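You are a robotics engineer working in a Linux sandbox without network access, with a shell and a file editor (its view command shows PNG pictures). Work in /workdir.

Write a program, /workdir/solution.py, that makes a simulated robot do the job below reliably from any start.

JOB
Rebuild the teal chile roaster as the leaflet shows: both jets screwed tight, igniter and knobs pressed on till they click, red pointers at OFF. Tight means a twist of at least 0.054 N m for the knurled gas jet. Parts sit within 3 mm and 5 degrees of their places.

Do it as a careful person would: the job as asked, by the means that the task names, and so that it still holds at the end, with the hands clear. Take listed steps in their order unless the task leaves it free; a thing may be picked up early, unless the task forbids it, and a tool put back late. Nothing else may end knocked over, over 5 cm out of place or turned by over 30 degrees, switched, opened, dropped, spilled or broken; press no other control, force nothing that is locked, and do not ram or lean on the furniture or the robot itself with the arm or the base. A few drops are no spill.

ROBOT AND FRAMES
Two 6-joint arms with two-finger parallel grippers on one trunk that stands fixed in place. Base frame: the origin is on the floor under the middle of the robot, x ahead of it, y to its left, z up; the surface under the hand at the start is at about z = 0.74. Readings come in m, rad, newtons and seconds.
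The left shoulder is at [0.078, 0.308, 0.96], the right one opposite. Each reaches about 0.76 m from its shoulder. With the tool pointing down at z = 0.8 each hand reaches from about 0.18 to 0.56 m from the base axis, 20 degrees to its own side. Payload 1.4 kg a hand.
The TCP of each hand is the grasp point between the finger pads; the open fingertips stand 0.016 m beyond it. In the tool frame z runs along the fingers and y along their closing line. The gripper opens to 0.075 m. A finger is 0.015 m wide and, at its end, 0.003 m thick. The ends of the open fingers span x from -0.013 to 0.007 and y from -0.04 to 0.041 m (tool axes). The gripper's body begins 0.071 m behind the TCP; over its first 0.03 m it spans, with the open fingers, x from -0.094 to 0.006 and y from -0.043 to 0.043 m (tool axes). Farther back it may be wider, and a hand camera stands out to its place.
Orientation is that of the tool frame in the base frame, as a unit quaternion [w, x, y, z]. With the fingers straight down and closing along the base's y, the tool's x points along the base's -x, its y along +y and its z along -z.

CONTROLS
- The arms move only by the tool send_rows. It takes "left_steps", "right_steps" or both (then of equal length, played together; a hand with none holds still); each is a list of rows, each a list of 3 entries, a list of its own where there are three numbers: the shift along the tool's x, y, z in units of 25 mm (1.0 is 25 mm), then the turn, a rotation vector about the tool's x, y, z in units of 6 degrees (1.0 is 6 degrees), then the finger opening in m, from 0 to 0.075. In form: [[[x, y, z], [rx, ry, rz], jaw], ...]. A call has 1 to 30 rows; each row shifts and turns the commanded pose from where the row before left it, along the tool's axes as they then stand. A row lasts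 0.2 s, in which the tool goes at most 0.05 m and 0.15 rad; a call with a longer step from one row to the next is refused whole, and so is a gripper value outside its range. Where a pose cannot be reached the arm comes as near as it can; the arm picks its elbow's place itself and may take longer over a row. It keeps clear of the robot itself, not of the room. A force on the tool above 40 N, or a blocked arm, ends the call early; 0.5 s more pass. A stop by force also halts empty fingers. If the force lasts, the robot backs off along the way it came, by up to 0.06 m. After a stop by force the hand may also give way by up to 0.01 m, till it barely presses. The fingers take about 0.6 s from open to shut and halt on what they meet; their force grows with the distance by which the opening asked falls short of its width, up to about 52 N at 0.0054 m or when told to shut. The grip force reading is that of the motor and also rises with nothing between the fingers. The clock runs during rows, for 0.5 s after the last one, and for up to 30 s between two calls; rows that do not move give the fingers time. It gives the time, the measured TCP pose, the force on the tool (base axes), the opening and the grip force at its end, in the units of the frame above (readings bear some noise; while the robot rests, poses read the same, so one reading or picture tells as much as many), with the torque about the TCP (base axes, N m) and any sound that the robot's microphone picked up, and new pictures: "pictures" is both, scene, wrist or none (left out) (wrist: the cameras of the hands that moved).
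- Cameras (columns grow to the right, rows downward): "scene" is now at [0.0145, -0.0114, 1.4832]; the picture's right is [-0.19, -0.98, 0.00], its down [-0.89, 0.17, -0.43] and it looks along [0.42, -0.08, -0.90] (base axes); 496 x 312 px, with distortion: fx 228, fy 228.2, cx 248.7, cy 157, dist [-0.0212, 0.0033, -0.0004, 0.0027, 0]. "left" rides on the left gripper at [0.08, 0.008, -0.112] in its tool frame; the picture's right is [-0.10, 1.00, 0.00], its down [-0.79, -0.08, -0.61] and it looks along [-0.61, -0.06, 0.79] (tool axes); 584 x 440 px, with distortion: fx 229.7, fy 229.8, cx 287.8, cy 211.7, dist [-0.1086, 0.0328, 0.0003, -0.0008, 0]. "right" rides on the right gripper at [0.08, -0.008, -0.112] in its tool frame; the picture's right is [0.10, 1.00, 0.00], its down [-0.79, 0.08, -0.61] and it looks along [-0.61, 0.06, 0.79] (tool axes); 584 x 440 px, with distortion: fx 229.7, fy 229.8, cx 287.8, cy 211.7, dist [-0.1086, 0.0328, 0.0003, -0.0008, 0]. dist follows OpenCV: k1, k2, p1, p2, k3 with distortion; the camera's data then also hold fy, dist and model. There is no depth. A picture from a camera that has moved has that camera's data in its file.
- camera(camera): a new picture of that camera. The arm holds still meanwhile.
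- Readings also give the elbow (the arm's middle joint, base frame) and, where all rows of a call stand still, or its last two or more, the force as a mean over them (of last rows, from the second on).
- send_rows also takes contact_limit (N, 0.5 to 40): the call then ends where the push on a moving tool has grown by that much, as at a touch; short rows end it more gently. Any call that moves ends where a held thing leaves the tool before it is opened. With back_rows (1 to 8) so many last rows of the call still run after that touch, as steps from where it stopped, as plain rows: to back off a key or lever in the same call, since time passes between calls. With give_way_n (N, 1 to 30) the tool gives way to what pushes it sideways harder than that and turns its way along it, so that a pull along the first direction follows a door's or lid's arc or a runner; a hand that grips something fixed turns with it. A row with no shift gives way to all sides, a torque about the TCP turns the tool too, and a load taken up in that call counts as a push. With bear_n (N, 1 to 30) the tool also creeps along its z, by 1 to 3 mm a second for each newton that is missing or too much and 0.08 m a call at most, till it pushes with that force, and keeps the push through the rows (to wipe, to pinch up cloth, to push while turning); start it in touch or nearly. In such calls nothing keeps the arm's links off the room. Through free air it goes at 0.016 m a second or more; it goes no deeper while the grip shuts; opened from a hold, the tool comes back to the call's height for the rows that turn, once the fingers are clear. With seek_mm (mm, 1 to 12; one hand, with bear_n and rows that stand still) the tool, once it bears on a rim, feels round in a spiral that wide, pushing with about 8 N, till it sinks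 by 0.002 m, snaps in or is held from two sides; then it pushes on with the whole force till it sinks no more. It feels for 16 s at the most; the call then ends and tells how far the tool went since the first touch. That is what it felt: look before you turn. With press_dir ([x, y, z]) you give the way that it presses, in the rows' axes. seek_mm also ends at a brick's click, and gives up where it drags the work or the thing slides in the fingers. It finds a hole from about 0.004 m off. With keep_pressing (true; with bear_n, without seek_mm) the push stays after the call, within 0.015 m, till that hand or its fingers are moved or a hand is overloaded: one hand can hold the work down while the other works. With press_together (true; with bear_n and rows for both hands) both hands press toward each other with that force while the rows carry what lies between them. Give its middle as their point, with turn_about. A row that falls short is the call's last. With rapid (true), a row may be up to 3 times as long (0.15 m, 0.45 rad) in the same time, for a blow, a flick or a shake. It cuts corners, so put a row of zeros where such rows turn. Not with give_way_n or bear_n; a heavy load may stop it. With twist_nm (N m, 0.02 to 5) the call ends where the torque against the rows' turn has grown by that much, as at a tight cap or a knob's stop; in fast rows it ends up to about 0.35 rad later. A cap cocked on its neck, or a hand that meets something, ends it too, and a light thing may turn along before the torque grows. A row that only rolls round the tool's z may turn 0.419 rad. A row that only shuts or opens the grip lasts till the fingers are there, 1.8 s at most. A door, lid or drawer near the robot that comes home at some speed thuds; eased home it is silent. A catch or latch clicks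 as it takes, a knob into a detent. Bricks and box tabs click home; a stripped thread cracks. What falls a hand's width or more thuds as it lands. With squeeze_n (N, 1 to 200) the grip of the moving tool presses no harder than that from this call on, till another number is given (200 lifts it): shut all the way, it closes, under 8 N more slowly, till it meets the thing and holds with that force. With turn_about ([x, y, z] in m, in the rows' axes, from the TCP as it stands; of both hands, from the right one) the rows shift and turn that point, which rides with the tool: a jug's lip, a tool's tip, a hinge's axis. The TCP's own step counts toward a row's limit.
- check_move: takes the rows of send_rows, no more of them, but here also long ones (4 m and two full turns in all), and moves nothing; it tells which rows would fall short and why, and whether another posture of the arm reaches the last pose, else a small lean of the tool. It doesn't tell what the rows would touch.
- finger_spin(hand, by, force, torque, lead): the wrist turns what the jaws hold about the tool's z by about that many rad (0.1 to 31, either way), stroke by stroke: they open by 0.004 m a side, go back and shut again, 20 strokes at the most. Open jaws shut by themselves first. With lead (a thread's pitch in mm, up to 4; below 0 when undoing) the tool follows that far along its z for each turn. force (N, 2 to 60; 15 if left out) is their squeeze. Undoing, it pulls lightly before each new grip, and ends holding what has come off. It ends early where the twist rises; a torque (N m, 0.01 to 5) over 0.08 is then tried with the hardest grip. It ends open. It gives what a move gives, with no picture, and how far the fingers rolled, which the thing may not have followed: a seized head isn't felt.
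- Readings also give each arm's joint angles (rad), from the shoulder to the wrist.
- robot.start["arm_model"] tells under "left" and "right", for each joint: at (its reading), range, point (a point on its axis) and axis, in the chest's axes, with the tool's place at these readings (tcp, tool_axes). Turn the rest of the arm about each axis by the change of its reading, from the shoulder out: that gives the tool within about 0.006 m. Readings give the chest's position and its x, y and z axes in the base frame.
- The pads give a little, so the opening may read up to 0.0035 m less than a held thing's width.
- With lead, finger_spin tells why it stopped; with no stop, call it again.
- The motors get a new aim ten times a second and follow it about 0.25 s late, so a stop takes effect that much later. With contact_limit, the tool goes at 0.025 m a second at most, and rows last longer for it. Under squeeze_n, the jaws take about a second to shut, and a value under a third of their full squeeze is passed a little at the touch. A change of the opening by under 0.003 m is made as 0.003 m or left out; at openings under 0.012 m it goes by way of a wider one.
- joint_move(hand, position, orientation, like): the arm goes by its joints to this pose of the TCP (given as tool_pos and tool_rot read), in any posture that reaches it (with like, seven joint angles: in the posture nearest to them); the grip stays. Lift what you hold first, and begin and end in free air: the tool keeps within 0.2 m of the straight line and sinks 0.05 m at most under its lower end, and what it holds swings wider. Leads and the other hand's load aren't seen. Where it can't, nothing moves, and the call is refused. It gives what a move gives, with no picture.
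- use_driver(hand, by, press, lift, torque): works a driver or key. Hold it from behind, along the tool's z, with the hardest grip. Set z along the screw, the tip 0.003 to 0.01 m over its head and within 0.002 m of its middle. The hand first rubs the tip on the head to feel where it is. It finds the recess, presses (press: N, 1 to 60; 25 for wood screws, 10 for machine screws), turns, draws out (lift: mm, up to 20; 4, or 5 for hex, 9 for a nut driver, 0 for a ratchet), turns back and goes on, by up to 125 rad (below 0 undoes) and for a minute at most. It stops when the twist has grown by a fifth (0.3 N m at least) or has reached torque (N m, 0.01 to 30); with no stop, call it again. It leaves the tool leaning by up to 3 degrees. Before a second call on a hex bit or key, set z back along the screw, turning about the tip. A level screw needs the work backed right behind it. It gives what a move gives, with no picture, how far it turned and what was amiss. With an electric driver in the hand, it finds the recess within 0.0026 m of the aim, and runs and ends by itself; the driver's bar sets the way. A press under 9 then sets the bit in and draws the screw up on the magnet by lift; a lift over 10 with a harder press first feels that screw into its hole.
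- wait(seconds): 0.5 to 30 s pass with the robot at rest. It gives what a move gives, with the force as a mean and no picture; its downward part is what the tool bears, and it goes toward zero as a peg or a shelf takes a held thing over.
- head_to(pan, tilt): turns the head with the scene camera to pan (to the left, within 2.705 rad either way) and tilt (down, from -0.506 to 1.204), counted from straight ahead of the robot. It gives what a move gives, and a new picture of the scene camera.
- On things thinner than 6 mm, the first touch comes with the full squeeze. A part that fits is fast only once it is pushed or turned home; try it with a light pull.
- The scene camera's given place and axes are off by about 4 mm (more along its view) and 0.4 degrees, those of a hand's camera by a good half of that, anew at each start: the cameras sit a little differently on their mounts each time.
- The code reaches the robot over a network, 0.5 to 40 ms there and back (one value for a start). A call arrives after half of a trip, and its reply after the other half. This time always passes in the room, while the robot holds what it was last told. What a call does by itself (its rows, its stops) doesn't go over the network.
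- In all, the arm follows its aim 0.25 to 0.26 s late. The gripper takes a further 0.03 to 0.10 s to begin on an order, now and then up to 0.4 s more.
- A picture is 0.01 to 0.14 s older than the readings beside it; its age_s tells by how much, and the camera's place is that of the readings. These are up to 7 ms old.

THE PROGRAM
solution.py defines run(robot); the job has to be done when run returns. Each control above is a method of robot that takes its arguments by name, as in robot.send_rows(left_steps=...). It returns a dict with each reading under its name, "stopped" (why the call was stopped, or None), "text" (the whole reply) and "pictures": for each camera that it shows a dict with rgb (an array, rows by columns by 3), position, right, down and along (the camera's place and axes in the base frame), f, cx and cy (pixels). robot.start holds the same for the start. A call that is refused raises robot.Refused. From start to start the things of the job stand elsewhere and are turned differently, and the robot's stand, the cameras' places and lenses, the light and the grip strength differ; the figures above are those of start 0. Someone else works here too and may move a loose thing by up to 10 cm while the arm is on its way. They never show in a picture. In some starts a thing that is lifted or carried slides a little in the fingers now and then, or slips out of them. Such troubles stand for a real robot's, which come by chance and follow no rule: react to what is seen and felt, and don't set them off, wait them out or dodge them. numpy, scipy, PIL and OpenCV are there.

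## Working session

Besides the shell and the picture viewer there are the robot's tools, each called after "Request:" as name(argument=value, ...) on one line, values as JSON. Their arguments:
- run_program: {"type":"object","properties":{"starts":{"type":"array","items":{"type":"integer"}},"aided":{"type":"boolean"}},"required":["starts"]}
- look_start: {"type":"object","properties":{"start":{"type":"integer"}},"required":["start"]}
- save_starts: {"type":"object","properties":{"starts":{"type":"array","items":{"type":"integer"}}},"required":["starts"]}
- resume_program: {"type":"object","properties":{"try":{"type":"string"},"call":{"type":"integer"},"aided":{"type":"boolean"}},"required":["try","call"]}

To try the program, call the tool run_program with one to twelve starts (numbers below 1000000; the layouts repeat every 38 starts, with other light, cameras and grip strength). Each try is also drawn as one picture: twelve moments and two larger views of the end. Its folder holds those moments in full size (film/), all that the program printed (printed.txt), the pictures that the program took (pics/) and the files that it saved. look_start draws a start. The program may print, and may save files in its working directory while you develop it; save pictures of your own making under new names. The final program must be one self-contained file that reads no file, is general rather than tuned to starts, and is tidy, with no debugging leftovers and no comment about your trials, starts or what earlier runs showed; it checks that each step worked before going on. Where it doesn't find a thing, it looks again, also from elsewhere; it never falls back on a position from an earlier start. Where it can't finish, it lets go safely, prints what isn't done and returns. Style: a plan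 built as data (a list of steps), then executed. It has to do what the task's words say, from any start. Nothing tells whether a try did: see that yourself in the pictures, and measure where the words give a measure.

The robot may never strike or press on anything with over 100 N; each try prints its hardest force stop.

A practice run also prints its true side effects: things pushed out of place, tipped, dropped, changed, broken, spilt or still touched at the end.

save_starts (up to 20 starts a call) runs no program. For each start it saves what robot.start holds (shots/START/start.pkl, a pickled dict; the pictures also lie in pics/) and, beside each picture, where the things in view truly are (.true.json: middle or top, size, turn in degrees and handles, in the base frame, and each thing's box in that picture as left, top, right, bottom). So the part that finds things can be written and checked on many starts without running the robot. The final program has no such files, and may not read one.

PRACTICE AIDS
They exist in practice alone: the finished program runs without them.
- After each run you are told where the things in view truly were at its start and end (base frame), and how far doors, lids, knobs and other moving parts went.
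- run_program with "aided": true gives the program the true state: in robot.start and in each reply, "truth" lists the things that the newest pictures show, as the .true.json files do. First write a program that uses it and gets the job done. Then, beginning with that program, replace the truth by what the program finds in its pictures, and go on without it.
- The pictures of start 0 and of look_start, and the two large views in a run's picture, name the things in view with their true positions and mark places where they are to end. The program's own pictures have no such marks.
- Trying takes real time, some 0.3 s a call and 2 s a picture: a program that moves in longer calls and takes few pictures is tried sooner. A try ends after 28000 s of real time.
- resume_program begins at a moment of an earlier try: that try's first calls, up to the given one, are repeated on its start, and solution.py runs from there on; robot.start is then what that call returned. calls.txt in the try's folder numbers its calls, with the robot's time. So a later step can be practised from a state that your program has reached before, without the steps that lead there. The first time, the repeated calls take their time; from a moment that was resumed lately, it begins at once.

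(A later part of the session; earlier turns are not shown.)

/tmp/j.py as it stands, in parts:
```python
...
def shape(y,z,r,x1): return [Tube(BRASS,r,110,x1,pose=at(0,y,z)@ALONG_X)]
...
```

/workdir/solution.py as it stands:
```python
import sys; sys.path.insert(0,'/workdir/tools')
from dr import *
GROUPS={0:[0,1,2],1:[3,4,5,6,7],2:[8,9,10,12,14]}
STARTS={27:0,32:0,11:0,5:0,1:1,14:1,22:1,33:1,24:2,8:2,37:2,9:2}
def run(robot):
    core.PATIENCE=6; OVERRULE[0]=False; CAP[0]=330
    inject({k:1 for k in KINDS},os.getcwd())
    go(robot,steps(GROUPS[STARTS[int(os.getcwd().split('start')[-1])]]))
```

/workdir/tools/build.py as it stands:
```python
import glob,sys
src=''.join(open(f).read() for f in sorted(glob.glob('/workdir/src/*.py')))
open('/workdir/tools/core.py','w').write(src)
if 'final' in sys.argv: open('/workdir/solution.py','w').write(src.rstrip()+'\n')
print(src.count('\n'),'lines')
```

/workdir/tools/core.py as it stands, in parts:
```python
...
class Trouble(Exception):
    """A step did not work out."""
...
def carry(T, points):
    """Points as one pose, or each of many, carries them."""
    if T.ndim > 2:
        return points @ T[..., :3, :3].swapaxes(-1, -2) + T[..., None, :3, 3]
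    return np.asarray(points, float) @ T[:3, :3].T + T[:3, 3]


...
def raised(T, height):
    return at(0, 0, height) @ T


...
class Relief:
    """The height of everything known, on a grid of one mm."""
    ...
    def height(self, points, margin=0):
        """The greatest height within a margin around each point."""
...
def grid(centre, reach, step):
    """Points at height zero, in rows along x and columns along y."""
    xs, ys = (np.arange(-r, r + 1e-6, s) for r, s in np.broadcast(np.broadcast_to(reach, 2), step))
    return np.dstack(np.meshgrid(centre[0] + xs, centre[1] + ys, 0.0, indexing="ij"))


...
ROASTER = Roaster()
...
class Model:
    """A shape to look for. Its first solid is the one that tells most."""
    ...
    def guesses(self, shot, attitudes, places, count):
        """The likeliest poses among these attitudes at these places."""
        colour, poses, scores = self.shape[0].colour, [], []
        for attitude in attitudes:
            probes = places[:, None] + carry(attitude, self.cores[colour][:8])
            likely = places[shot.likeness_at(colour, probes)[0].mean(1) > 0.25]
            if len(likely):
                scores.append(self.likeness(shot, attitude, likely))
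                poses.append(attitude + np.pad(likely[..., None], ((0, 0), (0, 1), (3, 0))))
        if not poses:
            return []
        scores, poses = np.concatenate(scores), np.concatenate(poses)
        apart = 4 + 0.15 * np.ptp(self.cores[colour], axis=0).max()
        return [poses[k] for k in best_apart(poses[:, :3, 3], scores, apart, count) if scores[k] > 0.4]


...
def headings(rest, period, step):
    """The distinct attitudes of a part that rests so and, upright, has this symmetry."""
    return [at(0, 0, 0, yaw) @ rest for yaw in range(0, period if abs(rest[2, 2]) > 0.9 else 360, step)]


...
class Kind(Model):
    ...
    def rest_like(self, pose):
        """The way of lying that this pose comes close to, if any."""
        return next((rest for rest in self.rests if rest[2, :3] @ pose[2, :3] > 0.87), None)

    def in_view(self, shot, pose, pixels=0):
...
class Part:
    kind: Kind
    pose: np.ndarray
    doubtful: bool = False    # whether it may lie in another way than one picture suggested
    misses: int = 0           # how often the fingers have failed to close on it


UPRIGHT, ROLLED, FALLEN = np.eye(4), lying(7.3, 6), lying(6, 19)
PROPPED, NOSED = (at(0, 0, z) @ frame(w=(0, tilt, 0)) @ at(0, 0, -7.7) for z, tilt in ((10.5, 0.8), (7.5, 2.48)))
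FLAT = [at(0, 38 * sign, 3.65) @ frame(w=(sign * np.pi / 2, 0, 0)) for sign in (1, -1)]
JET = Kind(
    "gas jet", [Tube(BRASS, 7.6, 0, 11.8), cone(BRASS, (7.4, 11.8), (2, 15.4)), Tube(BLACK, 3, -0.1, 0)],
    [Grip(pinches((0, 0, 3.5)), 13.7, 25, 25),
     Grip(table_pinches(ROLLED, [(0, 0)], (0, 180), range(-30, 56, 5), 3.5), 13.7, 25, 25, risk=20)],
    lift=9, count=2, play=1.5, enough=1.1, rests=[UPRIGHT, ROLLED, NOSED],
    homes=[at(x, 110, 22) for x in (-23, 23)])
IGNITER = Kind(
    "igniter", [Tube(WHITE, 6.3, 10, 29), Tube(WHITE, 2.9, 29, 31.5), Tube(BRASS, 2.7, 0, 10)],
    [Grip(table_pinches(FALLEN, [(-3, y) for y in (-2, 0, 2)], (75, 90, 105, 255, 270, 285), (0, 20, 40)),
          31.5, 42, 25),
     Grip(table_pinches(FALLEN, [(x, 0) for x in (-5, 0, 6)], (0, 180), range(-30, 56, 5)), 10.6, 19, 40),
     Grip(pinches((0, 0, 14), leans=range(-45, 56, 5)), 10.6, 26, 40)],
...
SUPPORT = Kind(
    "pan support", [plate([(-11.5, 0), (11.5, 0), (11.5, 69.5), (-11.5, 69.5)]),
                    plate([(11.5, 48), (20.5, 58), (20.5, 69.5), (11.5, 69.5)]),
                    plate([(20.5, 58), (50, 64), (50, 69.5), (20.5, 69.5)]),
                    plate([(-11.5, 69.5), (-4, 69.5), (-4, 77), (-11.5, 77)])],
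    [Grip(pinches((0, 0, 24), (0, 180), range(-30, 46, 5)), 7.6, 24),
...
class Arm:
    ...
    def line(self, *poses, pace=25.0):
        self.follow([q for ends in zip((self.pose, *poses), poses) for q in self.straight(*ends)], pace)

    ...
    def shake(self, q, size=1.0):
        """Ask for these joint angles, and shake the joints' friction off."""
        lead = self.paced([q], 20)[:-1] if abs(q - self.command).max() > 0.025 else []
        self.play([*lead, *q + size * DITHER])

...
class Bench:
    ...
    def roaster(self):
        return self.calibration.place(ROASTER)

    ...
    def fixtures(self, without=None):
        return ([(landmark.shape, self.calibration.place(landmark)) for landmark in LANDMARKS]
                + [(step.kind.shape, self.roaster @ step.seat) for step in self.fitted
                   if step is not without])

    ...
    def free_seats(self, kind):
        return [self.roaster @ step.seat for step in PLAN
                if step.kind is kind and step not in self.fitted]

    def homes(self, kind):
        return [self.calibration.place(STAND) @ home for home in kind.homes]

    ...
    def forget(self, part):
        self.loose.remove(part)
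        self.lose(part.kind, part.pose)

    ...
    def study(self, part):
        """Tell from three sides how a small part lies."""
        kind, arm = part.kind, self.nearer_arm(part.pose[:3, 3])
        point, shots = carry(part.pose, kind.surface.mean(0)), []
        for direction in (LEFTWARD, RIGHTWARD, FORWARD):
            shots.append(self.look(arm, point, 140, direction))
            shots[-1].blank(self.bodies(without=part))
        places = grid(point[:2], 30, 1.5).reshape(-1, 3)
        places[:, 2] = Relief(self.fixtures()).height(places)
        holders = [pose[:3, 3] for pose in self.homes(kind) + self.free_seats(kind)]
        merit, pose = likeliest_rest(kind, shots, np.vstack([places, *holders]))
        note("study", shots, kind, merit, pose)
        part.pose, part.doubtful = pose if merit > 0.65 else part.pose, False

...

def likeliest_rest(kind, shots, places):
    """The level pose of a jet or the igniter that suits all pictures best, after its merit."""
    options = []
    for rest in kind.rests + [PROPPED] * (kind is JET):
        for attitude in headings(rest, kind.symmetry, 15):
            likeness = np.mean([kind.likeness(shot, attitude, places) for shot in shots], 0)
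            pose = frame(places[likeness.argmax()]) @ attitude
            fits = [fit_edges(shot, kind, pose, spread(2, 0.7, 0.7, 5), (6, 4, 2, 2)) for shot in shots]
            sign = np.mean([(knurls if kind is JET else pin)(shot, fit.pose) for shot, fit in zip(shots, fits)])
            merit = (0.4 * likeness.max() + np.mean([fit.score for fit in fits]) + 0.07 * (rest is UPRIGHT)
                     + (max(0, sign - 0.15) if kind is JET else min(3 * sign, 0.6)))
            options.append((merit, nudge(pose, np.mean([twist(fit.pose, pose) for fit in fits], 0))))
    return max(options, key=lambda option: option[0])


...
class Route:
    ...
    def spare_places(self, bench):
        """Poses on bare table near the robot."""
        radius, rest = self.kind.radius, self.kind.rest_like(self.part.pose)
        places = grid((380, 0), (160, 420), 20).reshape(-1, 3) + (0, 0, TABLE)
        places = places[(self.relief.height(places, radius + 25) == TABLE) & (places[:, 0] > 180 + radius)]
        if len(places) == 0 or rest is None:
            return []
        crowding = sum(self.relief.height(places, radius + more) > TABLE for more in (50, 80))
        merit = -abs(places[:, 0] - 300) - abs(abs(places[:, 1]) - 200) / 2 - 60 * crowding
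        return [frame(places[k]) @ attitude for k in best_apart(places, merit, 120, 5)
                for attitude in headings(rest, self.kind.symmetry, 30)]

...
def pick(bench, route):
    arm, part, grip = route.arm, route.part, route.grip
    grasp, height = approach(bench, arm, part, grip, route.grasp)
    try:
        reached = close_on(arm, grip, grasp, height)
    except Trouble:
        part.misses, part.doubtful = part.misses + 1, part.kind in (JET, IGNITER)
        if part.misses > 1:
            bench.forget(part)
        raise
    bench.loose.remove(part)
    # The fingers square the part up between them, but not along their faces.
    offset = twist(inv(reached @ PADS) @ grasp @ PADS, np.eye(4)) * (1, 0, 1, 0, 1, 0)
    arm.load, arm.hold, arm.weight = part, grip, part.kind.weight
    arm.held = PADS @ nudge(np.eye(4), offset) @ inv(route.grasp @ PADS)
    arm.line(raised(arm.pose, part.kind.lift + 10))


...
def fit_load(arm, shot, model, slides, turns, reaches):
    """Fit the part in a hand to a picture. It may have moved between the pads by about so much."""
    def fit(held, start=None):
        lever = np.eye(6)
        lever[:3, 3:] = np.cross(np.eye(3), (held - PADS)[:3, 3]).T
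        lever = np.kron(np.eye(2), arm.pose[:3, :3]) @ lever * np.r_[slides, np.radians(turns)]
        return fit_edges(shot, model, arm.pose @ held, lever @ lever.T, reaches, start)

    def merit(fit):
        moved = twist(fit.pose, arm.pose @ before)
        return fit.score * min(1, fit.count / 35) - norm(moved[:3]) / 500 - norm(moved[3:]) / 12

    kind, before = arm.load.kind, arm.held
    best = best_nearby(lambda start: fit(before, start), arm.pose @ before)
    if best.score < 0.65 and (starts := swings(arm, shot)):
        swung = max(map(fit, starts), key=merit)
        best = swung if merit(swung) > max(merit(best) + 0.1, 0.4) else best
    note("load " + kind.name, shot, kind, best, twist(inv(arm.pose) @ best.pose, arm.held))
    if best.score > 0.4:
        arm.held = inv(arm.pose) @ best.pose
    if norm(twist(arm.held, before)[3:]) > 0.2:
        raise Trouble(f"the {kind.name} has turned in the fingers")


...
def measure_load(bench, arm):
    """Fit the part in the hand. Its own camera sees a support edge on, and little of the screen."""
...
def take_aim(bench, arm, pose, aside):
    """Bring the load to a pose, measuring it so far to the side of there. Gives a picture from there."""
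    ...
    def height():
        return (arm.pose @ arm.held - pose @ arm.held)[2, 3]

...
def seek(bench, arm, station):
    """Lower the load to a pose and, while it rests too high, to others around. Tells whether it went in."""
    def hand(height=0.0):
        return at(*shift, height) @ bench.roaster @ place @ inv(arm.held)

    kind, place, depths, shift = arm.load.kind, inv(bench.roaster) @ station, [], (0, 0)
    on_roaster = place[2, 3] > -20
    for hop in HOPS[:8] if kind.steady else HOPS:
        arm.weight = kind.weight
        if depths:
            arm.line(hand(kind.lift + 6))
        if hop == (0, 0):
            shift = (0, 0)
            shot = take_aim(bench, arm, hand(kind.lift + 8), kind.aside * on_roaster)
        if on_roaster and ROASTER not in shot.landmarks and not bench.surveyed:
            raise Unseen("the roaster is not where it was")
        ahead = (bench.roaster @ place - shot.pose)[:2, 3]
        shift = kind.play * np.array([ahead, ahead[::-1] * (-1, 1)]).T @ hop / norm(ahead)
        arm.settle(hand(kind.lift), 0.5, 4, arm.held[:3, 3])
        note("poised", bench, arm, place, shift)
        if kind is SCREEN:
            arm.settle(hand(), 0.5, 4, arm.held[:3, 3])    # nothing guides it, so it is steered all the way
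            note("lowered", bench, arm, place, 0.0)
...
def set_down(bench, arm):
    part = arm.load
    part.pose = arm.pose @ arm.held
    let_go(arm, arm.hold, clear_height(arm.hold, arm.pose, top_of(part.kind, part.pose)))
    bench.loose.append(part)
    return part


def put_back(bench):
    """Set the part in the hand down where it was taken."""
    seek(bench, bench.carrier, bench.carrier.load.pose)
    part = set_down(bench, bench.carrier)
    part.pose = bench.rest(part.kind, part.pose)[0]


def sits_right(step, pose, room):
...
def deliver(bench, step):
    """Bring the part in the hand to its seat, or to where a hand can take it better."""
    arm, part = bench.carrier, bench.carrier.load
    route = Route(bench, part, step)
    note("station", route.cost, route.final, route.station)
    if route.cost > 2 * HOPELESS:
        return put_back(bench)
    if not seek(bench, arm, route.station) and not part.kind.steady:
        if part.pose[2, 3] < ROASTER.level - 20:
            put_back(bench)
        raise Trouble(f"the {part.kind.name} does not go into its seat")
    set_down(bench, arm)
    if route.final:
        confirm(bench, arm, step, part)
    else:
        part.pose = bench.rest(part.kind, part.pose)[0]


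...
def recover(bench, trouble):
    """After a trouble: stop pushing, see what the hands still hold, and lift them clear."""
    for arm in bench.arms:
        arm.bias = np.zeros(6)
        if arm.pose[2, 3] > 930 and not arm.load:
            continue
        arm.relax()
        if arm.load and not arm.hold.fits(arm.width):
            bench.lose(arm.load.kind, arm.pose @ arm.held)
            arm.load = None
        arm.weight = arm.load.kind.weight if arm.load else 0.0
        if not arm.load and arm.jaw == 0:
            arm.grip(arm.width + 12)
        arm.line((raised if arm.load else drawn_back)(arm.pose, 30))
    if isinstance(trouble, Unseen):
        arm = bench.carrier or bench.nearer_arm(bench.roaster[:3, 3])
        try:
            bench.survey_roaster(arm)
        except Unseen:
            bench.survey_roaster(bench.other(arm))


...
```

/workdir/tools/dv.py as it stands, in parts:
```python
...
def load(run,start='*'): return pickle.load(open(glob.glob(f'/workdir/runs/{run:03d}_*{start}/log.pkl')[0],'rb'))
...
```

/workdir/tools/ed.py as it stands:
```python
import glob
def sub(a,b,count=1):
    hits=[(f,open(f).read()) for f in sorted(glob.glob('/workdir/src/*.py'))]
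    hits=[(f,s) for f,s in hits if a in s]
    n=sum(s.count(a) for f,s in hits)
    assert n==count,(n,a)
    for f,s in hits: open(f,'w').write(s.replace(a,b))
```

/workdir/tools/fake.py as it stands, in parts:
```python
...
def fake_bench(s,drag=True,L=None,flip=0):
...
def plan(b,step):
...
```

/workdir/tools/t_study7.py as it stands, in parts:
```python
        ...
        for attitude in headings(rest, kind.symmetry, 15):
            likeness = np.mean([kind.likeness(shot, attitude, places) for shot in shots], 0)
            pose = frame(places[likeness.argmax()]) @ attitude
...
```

View /workdir/v/a.png

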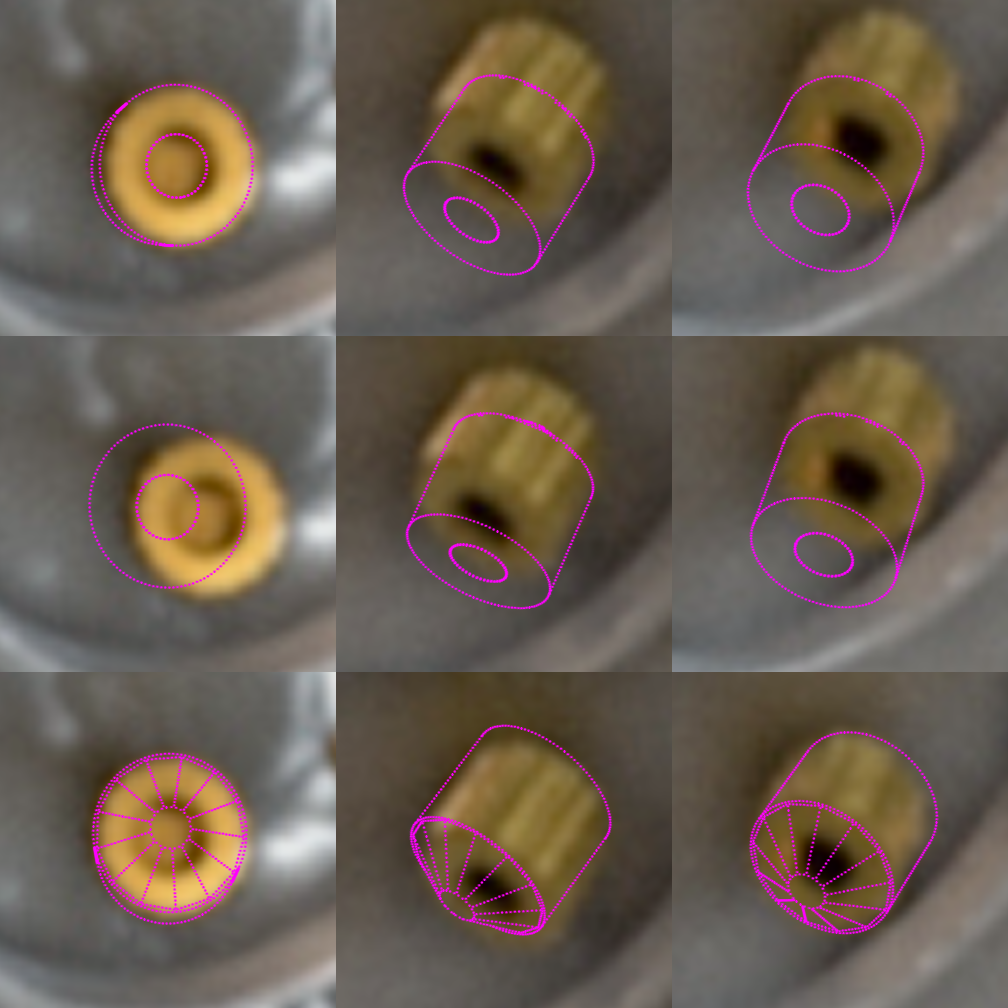

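```bash
cd /workdir/tools; sed -i 's/likeness = np.mean(\[kind.likeness(shot, attitude, places) for shot in shots\], 0)/likeness = np.mean([Model("b",kind.shape[:2]).likeness(shot, attitude, places) for shot in shots], 0)/' t_study7.py; python t_study7.py | sed 's/_start/_/'
```

```text
050_11 120 TRUE    0   0 1.10 (l0.82 e0.77 k-0.31)@  81 | 0.93 (l0.84 e0.60 k0.00)@-165 | 0.90 (l0.92 e0.53 k-0.05)@ -46 | 0.90 (l0.80 e0.58 k-0.08)@-106
050_11 174 TRUE   36  90 0.95 (l0.92 e0.58 k-0.18)@  61 | 1.49 (l0.97 e0.79 k0.46)@-148 | 0.91 (l0.98 e0.52 k0.02)@ -75 | 1.08 (l0.84 e0.64 k0.26)@  46
050_11 221 TRUE  -23   0 0.72 (l0.47 e0.53 k-0.05)@ 107 | 0.74 (l0.49 e0.54 k-0.01)@-150 | 0.65 (l0.46 e0.47 k0.03)@-179 | 0.78 (l0.48 e0.59 k0.05)@-105
050_11 235 TRUE  -23   0 0.70 (l0.47 e0.51 k-0.12)@  90 | 0.74 (l0.48 e0.54 k0.02)@ 134 | 0.64 (l0.51 e0.44 k0.04)@ 135 | 0.75 (l0.50 e0.55 k0.03)@-104
050_11 249 TRUE  -23   0 0.79 (l0.49 e0.60 k-0.10)@  63 | 0.73 (l0.48 e0.54 k0.06)@ 135 | 0.68 (l0.50 e0.48 k0.03)@ 119 | 0.76 (l0.51 e0.56 k-0.02)@-104
050_11 263 TRUE  -23   0 0.62 (l0.48 e0.42 k-0.10)@  56 | 0.76 (l0.47 e0.57 k-0.02)@ 135 | 0.65 (l0.51 e0.44 k0.08)@ 135 | 0.73 (l0.43 e0.56 k0.00)@-166
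050_27 195 TRUE -164   0 1.06 (l0.71 e0.77 k-0.23)@  55 | 0.95 (l0.78 e0.63 k-0.13)@ 180 | 0.91 (l0.83 e0.57 k-0.04)@ -61 | 0.92 (l0.61 e0.67 k-0.09)@  46
050_3 121 TRUE    1   0 0.95 (l0.77 e0.64 k-0.28)@  69 | 0.94 (l0.78 e0.62 k-0.03)@ 166 | 0.92 (l0.93 e0.55 k-0.09)@ -60 | 0.90 (l0.75 e0.60 k0.03)@ 134
050_3 183 TRUE  -92  90 0.68 (l0.58 e0.45 k-0.24)@  79 | 0.79 (l0.58 e0.56 k0.09)@ -91 | 0.65 (l0.62 e0.40 k0.09)@-166 | 0.70 (l0.50 e0.50 k-0.03)@-105
050_3 247 TRUE  125   0 1.19 (l0.82 e0.86 k0.13)@  47 | 0.94 (l0.81 e0.62 k0.02)@-104 | 0.87 (l0.89 e0.52 k0.03)@ -59 | 0.92 (l0.69 e0.65 k-0.05)@ 120
050_3 268 TRUE  125   0 1.25 (l0.82 e0.92 k0.14)@ 153 | 0.98 (l0.83 e0.65 k-0.01)@-104 | 0.88 (l0.88 e0.52 k-0.02)@ -59 | 0.87 (l0.68 e0.60 k-0.10)@ 119
050_3 320 TRUE  -15  90 0.89 (l0.78 e0.58 k-0.19)@ -99 | 1.59 (l0.94 e0.87 k0.50)@ 164 | 0.88 (l0.96 e0.50 k-0.01)@-121 | 0.93 (l0.68 e0.65 k-0.01)@ 135
050_3 337 TRUE  -13  90 0.98 (l0.90 e0.62 k-0.39)@ -88 | 1.69 (l0.96 e0.93 k0.52)@ 165 | 0.85 (l0.99 e0.46 k-0.14)@ -91 | 0.94 (l0.78 e0.62 k-0.26)@ 120
050_3 363 TRUE   24  90 0.95 (l0.85 e0.62 k-0.27)@  29 | 1.48 (l0.93 e0.83 k0.43)@-152 | 0.86 (l0.95 e0.48 k-0.30)@ 120 | 0.99 (l0.70 e0.70 k0.06)@  73
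050_3 397 TRUE  -35  90 0.84 (l0.69 e0.56 k-0.25)@ -86 | 1.41 (l0.71 e0.80 k0.47)@ 148 | 0.78 (l0.79 e0.46 k-0.14)@ -75 | 0.84 (l0.63 e0.58 k-0.01)@ -16
050_3 420 TRUE    6  90 0.96 (l0.88 e0.61 k-0.19)@  55 | 1.46 (l0.98 e0.72 k0.50)@-178 | 0.84 (l0.97 e0.46 k-0.05)@ -90 | 0.95 (l0.76 e0.65 k-0.03)@ 136
050_3 450 TRUE  -74  90 0.99 (l0.76 e0.68 k-0.06)@-125 | 1.56 (l0.77 e0.86 k0.55)@ 104 | 0.87 (l0.80 e0.55 k-0.09)@  60 | 0.97 (l0.73 e0.68 k-0.10)@ 148
050_35 174 TRUE -149  90 1.00 (l0.85 e0.66 k-0.26)@ 138 | 1.61 (l0.93 e0.85 k0.54)@-150 | 0.94 (l0.96 e0.56 k-0.02)@ -29 | 0.97 (l0.73 e0.68 k-0.15)@ 164
050_35 200 TRUE -167  90 1.02 (l0.88 e0.66 k-0.26)@-158 | 1.41 (l0.94 e0.83 k0.36)@-166 | 0.90 (l0.97 e0.51 k-0.02)@ -75 | 1.01 (l0.76 e0.71 k-0.02)@ 150
050_9 139 TRUE   78  90 1.01 (l0.82 e0.68 k-0.10)@  83 | 1.38 (l0.88 e0.74 k0.43)@-104 | 0.93 (l0.90 e0.57 k-0.03)@ -44 | 1.01 (l0.72 e0.72 k-0.09)@-150
050_9 165 TRUE  132  90 0.99 (l0.87 e0.64 k-0.20)@  52 | 1.33 (l0.94 e0.65 k0.45)@ -45 | 0.84 (l0.94 e0.46 k-0.04)@ -45 | 1.07 (l0.74 e0.77 k-0.07)@ -90
050_9 188 TRUE  174  90 0.96 (l0.77 e0.65 k-0.23)@ -36 | 1.10 (l0.87 e0.62 k0.28)@  -1 | 0.81 (l0.91 e0.44 k0.01)@-106 | 0.89 (l0.65 e0.63 k0.01)@-104
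052_11 259 TRUE    1   0 1.12 (l0.64 e0.86 k-0.31)@  63 | 0.76 (l0.67 e0.49 k-0.15)@  76 | 0.73 (l0.80 e0.41 k-0.01)@ -46 | 0.71 (l0.57 e0.48 k0.01)@  75
052_19 253 TRUE    0   0 1.17 (l0.87 e0.82 k-0.27)@ 167 | 0.94 (l0.92 e0.57 k0.08)@-152 | 0.84 (l0.94 e0.47 k-0.01)@ -45 | 0.86 (l0.71 e0.57 k-0.01)@ 108
052_24 116 TRUE   -2   0 1.01 (l0.73 e0.72 k-0.26)@  79 | 0.95 (l0.83 e0.62 k0.01)@-121 | 0.91 (l0.88 e0.56 k0.05)@-165 | 0.85 (l0.79 e0.53 k0.03)@  89
052_24 125 TRUE   -2   0 0.95 (l0.84 e0.62 k-0.27)@  62 | 0.89 (l0.88 e0.53 k0.04)@-152 | 0.88 (l0.92 e0.51 k-0.01)@ -61 | 0.83 (l0.80 e0.51 k-0.13)@ -58
052_32 117 TRUE    0   0 0.97 (l0.89 e0.62 k-0.18)@  70 | 0.92 (l0.96 e0.54 k-0.03)@  -3 | 0.91 (l0.95 e0.53 k-0.04)@ -59 | 0.76 (l0.81 e0.44 k-0.03)@ -91
052_32 329 TRUE   97  90 0.92 (l0.82 e0.59 k0.06)@-125 | 1.25 (l0.82 e0.62 k0.46)@ 104 | 0.81 (l0.89 e0.45 k0.00)@  44 | 1.01 (l0.86 e0.66 k0.02)@-148
052_32 456 TRUE   39  90 0.96 (l0.77 e0.65 k-0.20)@  67 | 1.54 (l0.88 e0.76 k0.58)@-149 | 0.86 (l0.87 e0.51 k-0.07)@ -76 | 0.88 (l0.65 e0.62 k0.00)@  60
052_37 262 TRUE   -1   0 1.16 (l0.81 e0.84 k-0.32)@  20 | 0.88 (l0.81 e0.56 k0.02)@-165 | 0.83 (l0.86 e0.49 k0.00)@ -73 | 0.78 (l0.70 e0.50 k-0.10)@-106
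053_11 289 TRUE   38  46 1.06 (l0.73 e0.77 k-0.05)@-149 | 0.84 (l0.66 e0.57 k-0.00)@  43 | 0.74 (l0.63 e0.49 k0.05)@ -44 | 1.16 (l0.63 e0.75 k0.31)@  75
053_27 144 TRUE  136   0 1.26 (l0.74 e0.76 k0.35)@ -63 | 0.89 (l0.80 e0.57 k0.09)@-150 | 0.81 (l0.81 e0.49 k0.06)@ -90 | 0.88 (l0.71 e0.59 k0.11)@  28
053_27 342 TRUE  136   0 1.21 (l0.74 e0.73 k0.33)@  33 | 0.90 (l0.77 e0.59 k0.03)@ -77 | 0.86 (l0.83 e0.48 k0.19)@ 180 | 0.97 (l0.71 e0.69 k0.08)@  29
053_27 364 TRUE  136   0 1.33 (l0.74 e0.81 k0.38)@  76 | 0.92 (l0.79 e0.60 k0.10)@-163 | 0.81 (l0.78 e0.50 k-0.04)@ -75 | 0.90 (l0.64 e0.64 k-0.01)@ -44
053_27 394 TRUE  125   0 1.06 (l0.62 e0.82 k0.05)@  75 | 0.91 (l0.69 e0.63 k0.10)@  45 | 0.81 (l0.73 e0.52 k-0.03)@   1 | 0.94 (l0.55 e0.72 k-0.06)@ -61
053_32 128 TRUE   -1   0 1.16 (l0.74 e0.86 k-0.01)@-113 | 0.92 (l0.70 e0.64 k0.01)@ 121 | 0.85 (l0.83 e0.52 k0.00)@ 105 | 0.91 (l0.73 e0.62 k-0.07)@-106
053_32 155 TRUE  -54   0 1.39 (l0.85 e0.82 k0.38)@  42 | 0.94 (l0.92 e0.57 k-0.02)@  -0 | 0.86 (l0.94 e0.48 k-0.04)@ -59 | 0.84 (l0.73 e0.54 k0.00)@ -88
053_32 323 TRUE   27   0 1.37 (l0.86 e0.85 k0.32)@  32 | 1.00 (l0.89 e0.64 k-0.05)@-135 | 0.94 (l0.93 e0.57 k0.01)@ -45 | 0.90 (l0.72 e0.61 k-0.03)@-104
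053_5 125 TRUE -104 142 0.97 (l0.92 e0.61 k-0.36)@ -75 | 1.02 (l0.93 e0.65 k-0.13)@-135 | 1.15 (l0.94 e0.71 k0.22)@  76 | 1.25 (l0.87 e0.79 k0.26)@-117
053_5 239 TRUE    2   0 1.10 (l0.81 e0.77 k-0.24)@ 171 | 0.98 (l0.88 e0.63 k-0.11)@ 178 | 0.89 (l0.94 e0.51 k0.03)@ -45 | 0.83 (l0.69 e0.56 k-0.08)@-179
```

```bash
cd /workdir/tools; cat > /tmp/e1.py <<'E'
from ed import sub
sub("max(merit(best) + 0.1, 0.4) else best","max(merit(best) + 0.1, 0.46) else best")
sub('''        places = grid(point[:2], 30, 1.5).reshape(-1, 3)
        places[:, 2] = Relief(self.fixtures()).height(places)
        holders = [pose[:3, 3] for pose in self.homes(kind) + self.free_seats(kind)]
        merit, pose = likeliest_rest(kind, shots, np.vstack([places, *holders]))
''','''        places, ground = grid(point[:2], 30, 1.5).reshape(-1, 3), Relief(self.fixtures())
        places[:, 2] = ground.height(places)
        holders = [pose[:3, 3] for pose in self.homes(kind) + self.free_seats(kind)]
        ways = [(rest, np.vstack([places, *holders])) for rest in kind.rests]
        if kind is JET and (propped := ground.height(places, 9) > places[:, 2] + 2).any():
            ways.append((PROPPED, places[propped]))
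        merit, pose = likeliest_rest(kind, shots, ways)
''')
sub('''def likeliest_rest(kind, shots, places):
    """The level pose of a jet or the igniter that suits all pictures best, after its merit."""
    options = []
    for rest in kind.rests + [PROPPED] * (kind is JET):
        for attitude in headings(rest, kind.symmetry, 15):
            likeness = np.mean([kind.likeness(shot, attitude, places) for shot in shots], 0)
''','''def likeliest_rest(kind, shots, ways):
    """Among ways of lying and their places, the pose of a jet or the igniter that suits all pictures best."""
    options, body = [], Model(kind.name, kind.shape[:2]) if kind is JET else kind
    for rest, places in ways:
        for attitude in headings(rest, kind.symmetry, 15):
            likeness = np.mean([body.likeness(shot, attitude, places) for shot in shots], 0)
''')
sub('''        if len(places) == 0 or rest is None:
            return []
''','''        if len(places) == 0 or rest is None:
            return []
        rest = ROLLED if rest is NOSED else rest
''')
sub('''        return next((rest for rest in self.rests if rest[2, :3] @ pose[2, :3] > 0.87), None)
''','''        return next((rest for rest in self.rests if rest[2, :3] @ pose[2, :3] > 0.87), None)
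''')
sub('''    misses: int = 0           # how often the fingers have failed to close on it
''','''    misses: int = 0           # how often the fingers have failed to close on it

    def doubt(self):
        self.doubtful = self.kind in (JET, IGNITER)
''')
sub('''        part.misses, part.doubtful = part.misses + 1, part.kind in (JET, IGNITER)
''','''        part.doubt()
        part.misses += 1
''')
sub('''    if not poses:
        bench.forget(part)
    bench.rejected.append(step)
''','''    if not poses:
        bench.forget(part)
    part.doubt()
    bench.rejected.append(step)
''')
sub('''    part = set_down(bench, bench.carrier)
    part.pose = bench.rest(part.kind, part.pose)[0]
''','''    part = set_down(bench, bench.carrier)
    part.pose = bench.rest(part.kind, part.pose)[0]
    part.doubt()
''')
sub('''        if part.pose[2, 3] < ROASTER.level - 20:
            put_back(bench)
''','''        if part.kind is JET or part.pose[2, 3] < ROASTER.level - 20:
            put_back(bench)
''')
E
PYTHONPATH=$PYTHONPATH:/workdir/tools python /tmp/e1.py; python build.py; python drops.py 2>&1 | tail -20; grep -n "class Relief" -A45 core.py; sed -n 1,40p ../src/50_roaster.py
```

```text
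2378 lines
302:class Relief:
303-    """The height of everything known, on a grid of one mm."""
304-
305-    CORNER, SIZE = np.array([0, -800]), np.array([1000, 1600])
306-
307-    def __init__(self, bodies):
308-        self.maps = {0: np.full(self.SIZE, TABLE, np.float32)}
309-        layers = [(carry(pose, solid.points(30))[:, 2].max(), solid.footprint(pose))
310-                  for shape, pose in bodies for solid in shape]
311-        for top, outlines in sorted(layers, key=lambda layer: layer[0]):
312-            paint(self.maps[0], outlines, max(TABLE, top), self.CORNER)
313-
314-    def height(self, points, margin=0):
315-        """The greatest height within a margin around each point."""
316-        if margin not in self.maps:
317-            kernel = cv2.getStructuringElement(cv2.MORPH_ELLIPSE if margin < 10 else cv2.MORPH_RECT,
318-                                               (2 * margin + 1,) * 2)
319-            self.maps[margin] = cv2.dilate(self.maps[0], kernel)
320-        cells = np.clip(points[..., :2] - self.CORNER + 0.5, 0, self.SIZE - 1).astype(int)
321-        return self.maps[margin][cells[..., 0], cells[..., 1]]
322-
323-    def clearance(self, poses, points, margin):
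324-        """By how much the points stay above everything, at one pose or at each of many."""
325-        points = carry(poses, points)
326-        return (points[..., 2] - self.height(points, margin)).min(-1)
327-
328-
329-# ------------------------------------------------------------------ vision
330-
331-# Colours of solids. Where two meet, the edge is told by the first of them.
332-RED, BRASS, WHITE, BLACK, METAL, TEAL, WOOD, FINGER, NOTHING = range(9)
333-TABLE_GREEN = np.array([106, 128, 110], np.float32)
334-
335-
336-def ramp(x, low, high):
337-    return np.clip((x - low) / (high - low), 0, 1)
338-
339-
340-def camera_pose(picture):
341-    T = frame(1000 * np.array(picture["position"]))
342-    axes = np.transpose([picture["right"], picture["down"], picture["along"]])
343-    T[:3, :3] = Rotation.from_matrix(axes).as_matrix()
344-    return T
345-
346-
347-class Shot:
# ------------------------------------------------------------- the roaster
# Its frame: origin in the middle of the burner on the top face, x toward the
# back, y to the left of someone who stands at the knobs.

STUDS = [(0.0, 22.3), (0.0, -22.3)]
SOCKET = (-75.1, 0.0)
STEMS = [(-139.8, 56.0), (-139.8, -56.0)]
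SLOT_ANGLES = (45, 135, 225, 315)


class Roaster:
    name, level, swell = "roaster", 800.0, 0.001
    body = [box(TEAL, (-175, 110), (-125, 125), (-54, -1)),
            box(METAL, (-99, 104), (-118, 118), (-2, -0.7))]
    fittings = ([Tube(METAL, 45, 0, 6.6, 40.2), Tube(METAL, 9.4, 0, 8.7, pose=at(*SOCKET, 0))]
                + [Tube(BRASS, 5.5, 110, 130, pose=at(0, -70, -29) @ ALONG_X)]
                + [Tube(BRASS, 3, 0, 9, pose=at(*p, 0)) for p in STUDS]
                + [Tube(BRASS, 3, 0, 17, pose=at(*p, 0)) for p in STEMS]
                + [box(METAL, (86, 117), (-7.5, 7.5), (0, 16.3), at(0, 0, 0, a))
                   for a in SLOT_ANGLES])
    shape = body + fittings

    def __init__(self):
        """Rows of point, tangent, band, order (1 a step, 2 a line) and sign."""
        def oblong(x0, x1, half, z, step):
            return outline(np.array([(x0, -half, z), (x1, -half, z),
                                     (x1, half, z), (x0, half, z)]), step)

        plain, dark, paint = (BLACK, 1, 0), (BLACK, 1, 1), (BLACK, 2, -1)
        marks = [(oblong(-99.2, 104.3, 118.1, -0.7, 6), (TEAL, 1, -1)),
                 (circle((0, 0, 6.6), 45.1, 6), plain), (circle((0, 0, 6.6), 40.2, 5), plain),
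                 (circle((*SOCKET, 8.7), 2.8, 2), dark), (circle((*SOCKET, 8.7), 9.4, 4), plain)]
        marks += [(carry_edges(at(0, 0, 0, a), oblong(89.6, 113.7, 3.75, 16.3, 3)), dark)
                  for a in SLOT_ANGLES]
        strokes = [(-2.1, 37.6, 7.1, 37.6), (-2.1, 31, 7.1, 31), (-2.1, 26, 7.1, 26),
                   (2.5, 35.8, 2.5, 32.8), (-0.6, -25.5, 5.2, -25.5), (-0.6, -26.5, -0.6, -30.5),
                   (27.9, 0.6, 34.3, 0.6), (34.3, -0.4, 34.3, -3.9),
                   (27.9, -6.4, 34.3, -6.4), (34.3, -7.4, 34.3, -10.9)]
        lettering = np.vstack([segment((a, b, 0), (c, d, 0), 2.5) for a, b, c, d in strokes]
                              + [circle((2.3, -35, 0), 2.9, 3), circle((31.1, 7.1, 0), 3.2, 3)])
```

```bash
cd /workdir/tools; cat > /tmp/e1.py <<'E'
from ed import sub
sub('''        if hop == (0, 0):
            shift = (0, 0)
            shot = take_aim(bench, arm, hand(kind.lift + 8), kind.aside * on_roaster)
''','''        if hop == (0, 0) or depths[-1] > kind.rim + 5:
            shift = (0, 0)
            shot = take_aim(bench, arm, hand(kind.lift + 8), kind.aside * on_roaster)
''')
sub('''def put_back(bench):''','''def pull_free(bench, arm):
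    """Lift the load off what it rests on. If it is jammed there, let it go rather than drag things along."""
    start = arm.pose
    arm.line(raised(start, 35))
    arm.shake(arm.command)
    if (arm.pose - start)[2, 3] < 12:
        bench.forget(part := set_down(bench, arm))
        raise Trouble(f"the {part.kind.name} is jammed")


def put_back(bench):''')
sub('''    if not seek(bench, arm, route.station) and not part.kind.steady:
''','''    if not seek(bench, arm, route.station) and not part.kind.steady:
        pull_free(bench, arm)
''')
sub('''        arm.line((raised if arm.load else drawn_back)(arm.pose, 30))
''','''        arm.line((raised if arm.load else drawn_back)(arm.pose, 30))
        if arm.load and arm.load.kind is SUPPORT:
            with suppress(Trouble):
                measure_load(bench, arm)
''')
E
PYTHONPATH=$PYTHONPATH:/workdir/tools python /tmp/e1.py; python build.py; cat h_drop.py h_full.py; sed -n 1,60p fake.py; python - <<'E'
import sys; sys.path.insert(0,'/workdir/tools')
from core import *
print(carry(NOSED,JET.surface)[:,2].min(), carry(PROPPED,JET.surface)[:,2].min(), ROLLED.round(2), NOSED.round(2))
E
```

```text
2392 lines
import sys; sys.path.insert(0,'/workdir/tools')
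from dr import *
def run(robot):
    core.PATIENCE=6; OVERRULE[0]=False; CAP[0]=330
    inject({SCREEN:1,SUPPORT:0.4,KNOB:0.5,JET:0.5},os.getcwd())
    go(robot,steps(range(15)))
import sys; sys.path.insert(0,'/workdir/tools')
from dr import *
def run(robot):
    core.PATIENCE=6; OVERRULE[0]=False; CAP[0]=420
    go(robot,steps(range(15)))
import sys; sys.path.insert(0,'/workdir/tools')
from dv import *
core.note=lambda *a:None
START=pickle.load(open('/workdir/shots/0/start.pkl','rb'))
def fake_bench(s,drag=True,L=None,flip=0):
    b=Bench(Fake(START)); L=L or layout(s); c=b.calibration; rng=np.random.default_rng(s)
    R=true_roaster(L)
    if drag: R[0,3]=352 if abs(yaw_of(R))<90 else 327
    c.put(ROASTER,R,1,1)
    sup=sorted([part_pose(t) for t in L if t['name']=='pan support'],key=lambda T:T[1,3])
    S=sup[0]@at(0,109,-6); S=at(*S[:2,3],740,wrap(yaw_of(S),180)); c.put(STAND,S,1,1); c.put(BOARD,at(S[0,3]+112,S[1,3]+590,740),1,1)
    for t in L:
        if t['name'] in KINDNAMES:
            T=part_pose(t); k=kind_of(t)
            if k is IGNITER and t['tilt']>45: T=at(*(1000*np.array(t['centre'][:2])),740,t['yaw']+180*flip)@at(3,0,0)@k.rests[1]
            if k is KNOB: T=T@at(0,0,0,rng.choice([0,180]))
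            if k is not SUPPORT: b.loose.append(Part(k,T))
    b.loose+=[Part(SUPPORT,h) for h in b.homes(SUPPORT)]
    for k in(JET,IGNITER):
        for h in b.homes(k):
            if b.missing(k) and all(norm((p.pose-h)[:3,3])>10 for p in b.loose): b.loose.append(Part(k,h))
    return b
def lean(T): return np.degrees(np.arccos(-T[2,2]))*(1 if T[2,0]<=0 else -1)
def plan(b,step):
    txt=''
    for n in range(5):
        r=min((Route(b,p,step) for p in b.loose if p.kind is step.kind),key=lambda r:r.cost)
        if r.cost>HOPELESS: txt+=' FAIL%.0f'%r.cost; break
        a=r.arm; W=r.part.pose@r.grasp; a.hold=r.grip; a.held=inv(r.grasp); a.load=r.part; b.loose.remove(r.part)
        d=Route(b,r.part,step); a.load=None; b.loose.append(r.part); V=d.station@r.grasp
        txt+=('%.0f'%r.cost if n==0 else '+')+a.side[0].upper()+'%s%.0f/%.1f>%.0f'%('abc'[step.kind.grips.index(r.grip)],lean(W),a.angles(W)[2],lean(V))
        r.part.pose=d.station
        if d.final: break
    b.loose.remove(r.part); b.fitted.append(step); return txt
if __name__=='__main__':
    for s in map(int,sys.argv[1:]):
        b=fake_bench(s); t0=time.time()
        print(s,' '.join(plan(b,step) for step in PLAN),'t%.0f'%(time.time()-t0),flush=True)
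-0.14922073619816167 0.09845370275357457 [[ 0.   0.   1.  -6. ]
 [ 0.   1.   0.   0. ]
 [-1.   0.   0.   7.3]
 [ 0.   0.   0.   1. ]] [[-0.79  0.    0.61 -4.73]
 [ 0.    1.    0.    0.  ]
 [-0.61  0.   -0.79 13.58]
 [ 0.    0.    0.    1.  ]]
```

```bash
cd /workdir/tools; cat > t_plan2.py <<'E'
from fake import *
rng=np.random.default_rng(1)
for s,(x,y,on) in zip((5,11,3,8),((19,5,1),(-60,40,1),(330,-200,0),(430,-250,0))):
    for yaw in (0,100,200):
        b=fake_bench(s); p=next(p for p in b.loose if p.kind is JET); b.loose=[q for q in b.loose if q.kind is not JET]+[p]
        p.pose=(b.roaster@at(x,y,-0.7,yaw) if on else at(x,y,740,yaw))@NOSED
        print('nosed',s,x,y,yaw,plan(b,PLAN[0]),flush=True)
E
timeout 500 python t_plan2.py
```

```text
nosed 5 19 5 0 113Lb-16/1.0>40+La-35/1.9>55
nosed 5 19 5 100 109Lb47/1.9>-5+La-35/1.9>55
nosed 5 19 5 200 109Lb47/1.5>-5+La-35/1.9>55
nosed 11 -60 40 0 116Lb-16/1.0>40+La-35/1.8>55
nosed 11 -60 40 100 110Lb37/2.1>-15+La-35/1.8>55
nosed 11 -60 40 200 129Lb-21/1.1>45+La-35/1.8>55
nosed 3 330 -200 0  FAIL1441
nosed 3 330 -200 100  FAIL1439
nosed 3 330 -200 200  FAIL1445
nosed 8 430 -250 0  FAIL316
nosed 8 430 -250 100 123Rb34/1.9>-20+Ra-35/2.0>55
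nosed 8 430 -250 200 122Rb47/2.3>-5+Ra-35/2.2>55
```

```bash
cd /workdir; for r in 044 045 046 047 048 049 050 051 052; do echo $r $(ls -d runs/${r}_* | sed 's/.*start//' | sort -n); done; sed -i 's/inject({SCREEN:1,SUPPORT:0.4,KNOB:0.5,JET:0.5},os.getcwd())/inject({**{k:0 for k in KINDS},SCREEN:0.7,SUPPORT:0.4,KNOB:0.3,JET:0.2},os.getcwd())/; s/PATIENCE=6/PATIENCE=8/' tools/h_drop.py; cat tools/h_drop.py; cp tools/h_drop.py solution.py; cp -r src src_054
```

```text
044 8 15 16 18 19 21
045 0 5 8 19 22 23
046 0 8 10 11 12 19 22 23 27 29 32 33
047 0 12 27 32
048 0 12 27
049 10 11 12 22 23 24 27 30 32 33 35 37
050 3 9 11 24 27 35
051 3 9 23 24 27 35 48 61 62 65 73 100
052 8 10 11 19 22 23 24 27 30 32 35 37
import sys; sys.path.insert(0,'/workdir/tools')
from dr import *
def run(robot):
    core.PATIENCE=8; OVERRULE[0]=False; CAP[0]=330
    inject({**{k:0 for k in KINDS},SCREEN:0.7,SUPPORT:0.4,KNOB:0.3,JET:0.2},os.getcwd())
    go(robot,steps(range(15)))
```

```bash
cd /workdir; sed -i 's/SCREEN:0.7,SUPPORT:0.4,KNOB:0.3,JET:0.2/SCREEN:0.6,SUPPORT:0.33,KNOB:0.25,JET:0.1/; s/CAP\[0\]=330/CAP[0]=320/' tools/h_drop.py; cp tools/h_drop.py solution.py; cat solution.py
```

```text
import sys; sys.path.insert(0,'/workdir/tools')
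from dr import *
def run(robot):
    core.PATIENCE=8; OVERRULE[0]=False; CAP[0]=320
    inject({**{k:0 for k in KINDS},SCREEN:0.6,SUPPORT:0.33,KNOB:0.25,JET:0.1},os.getcwd())
    go(robot,steps(range(15)))
```

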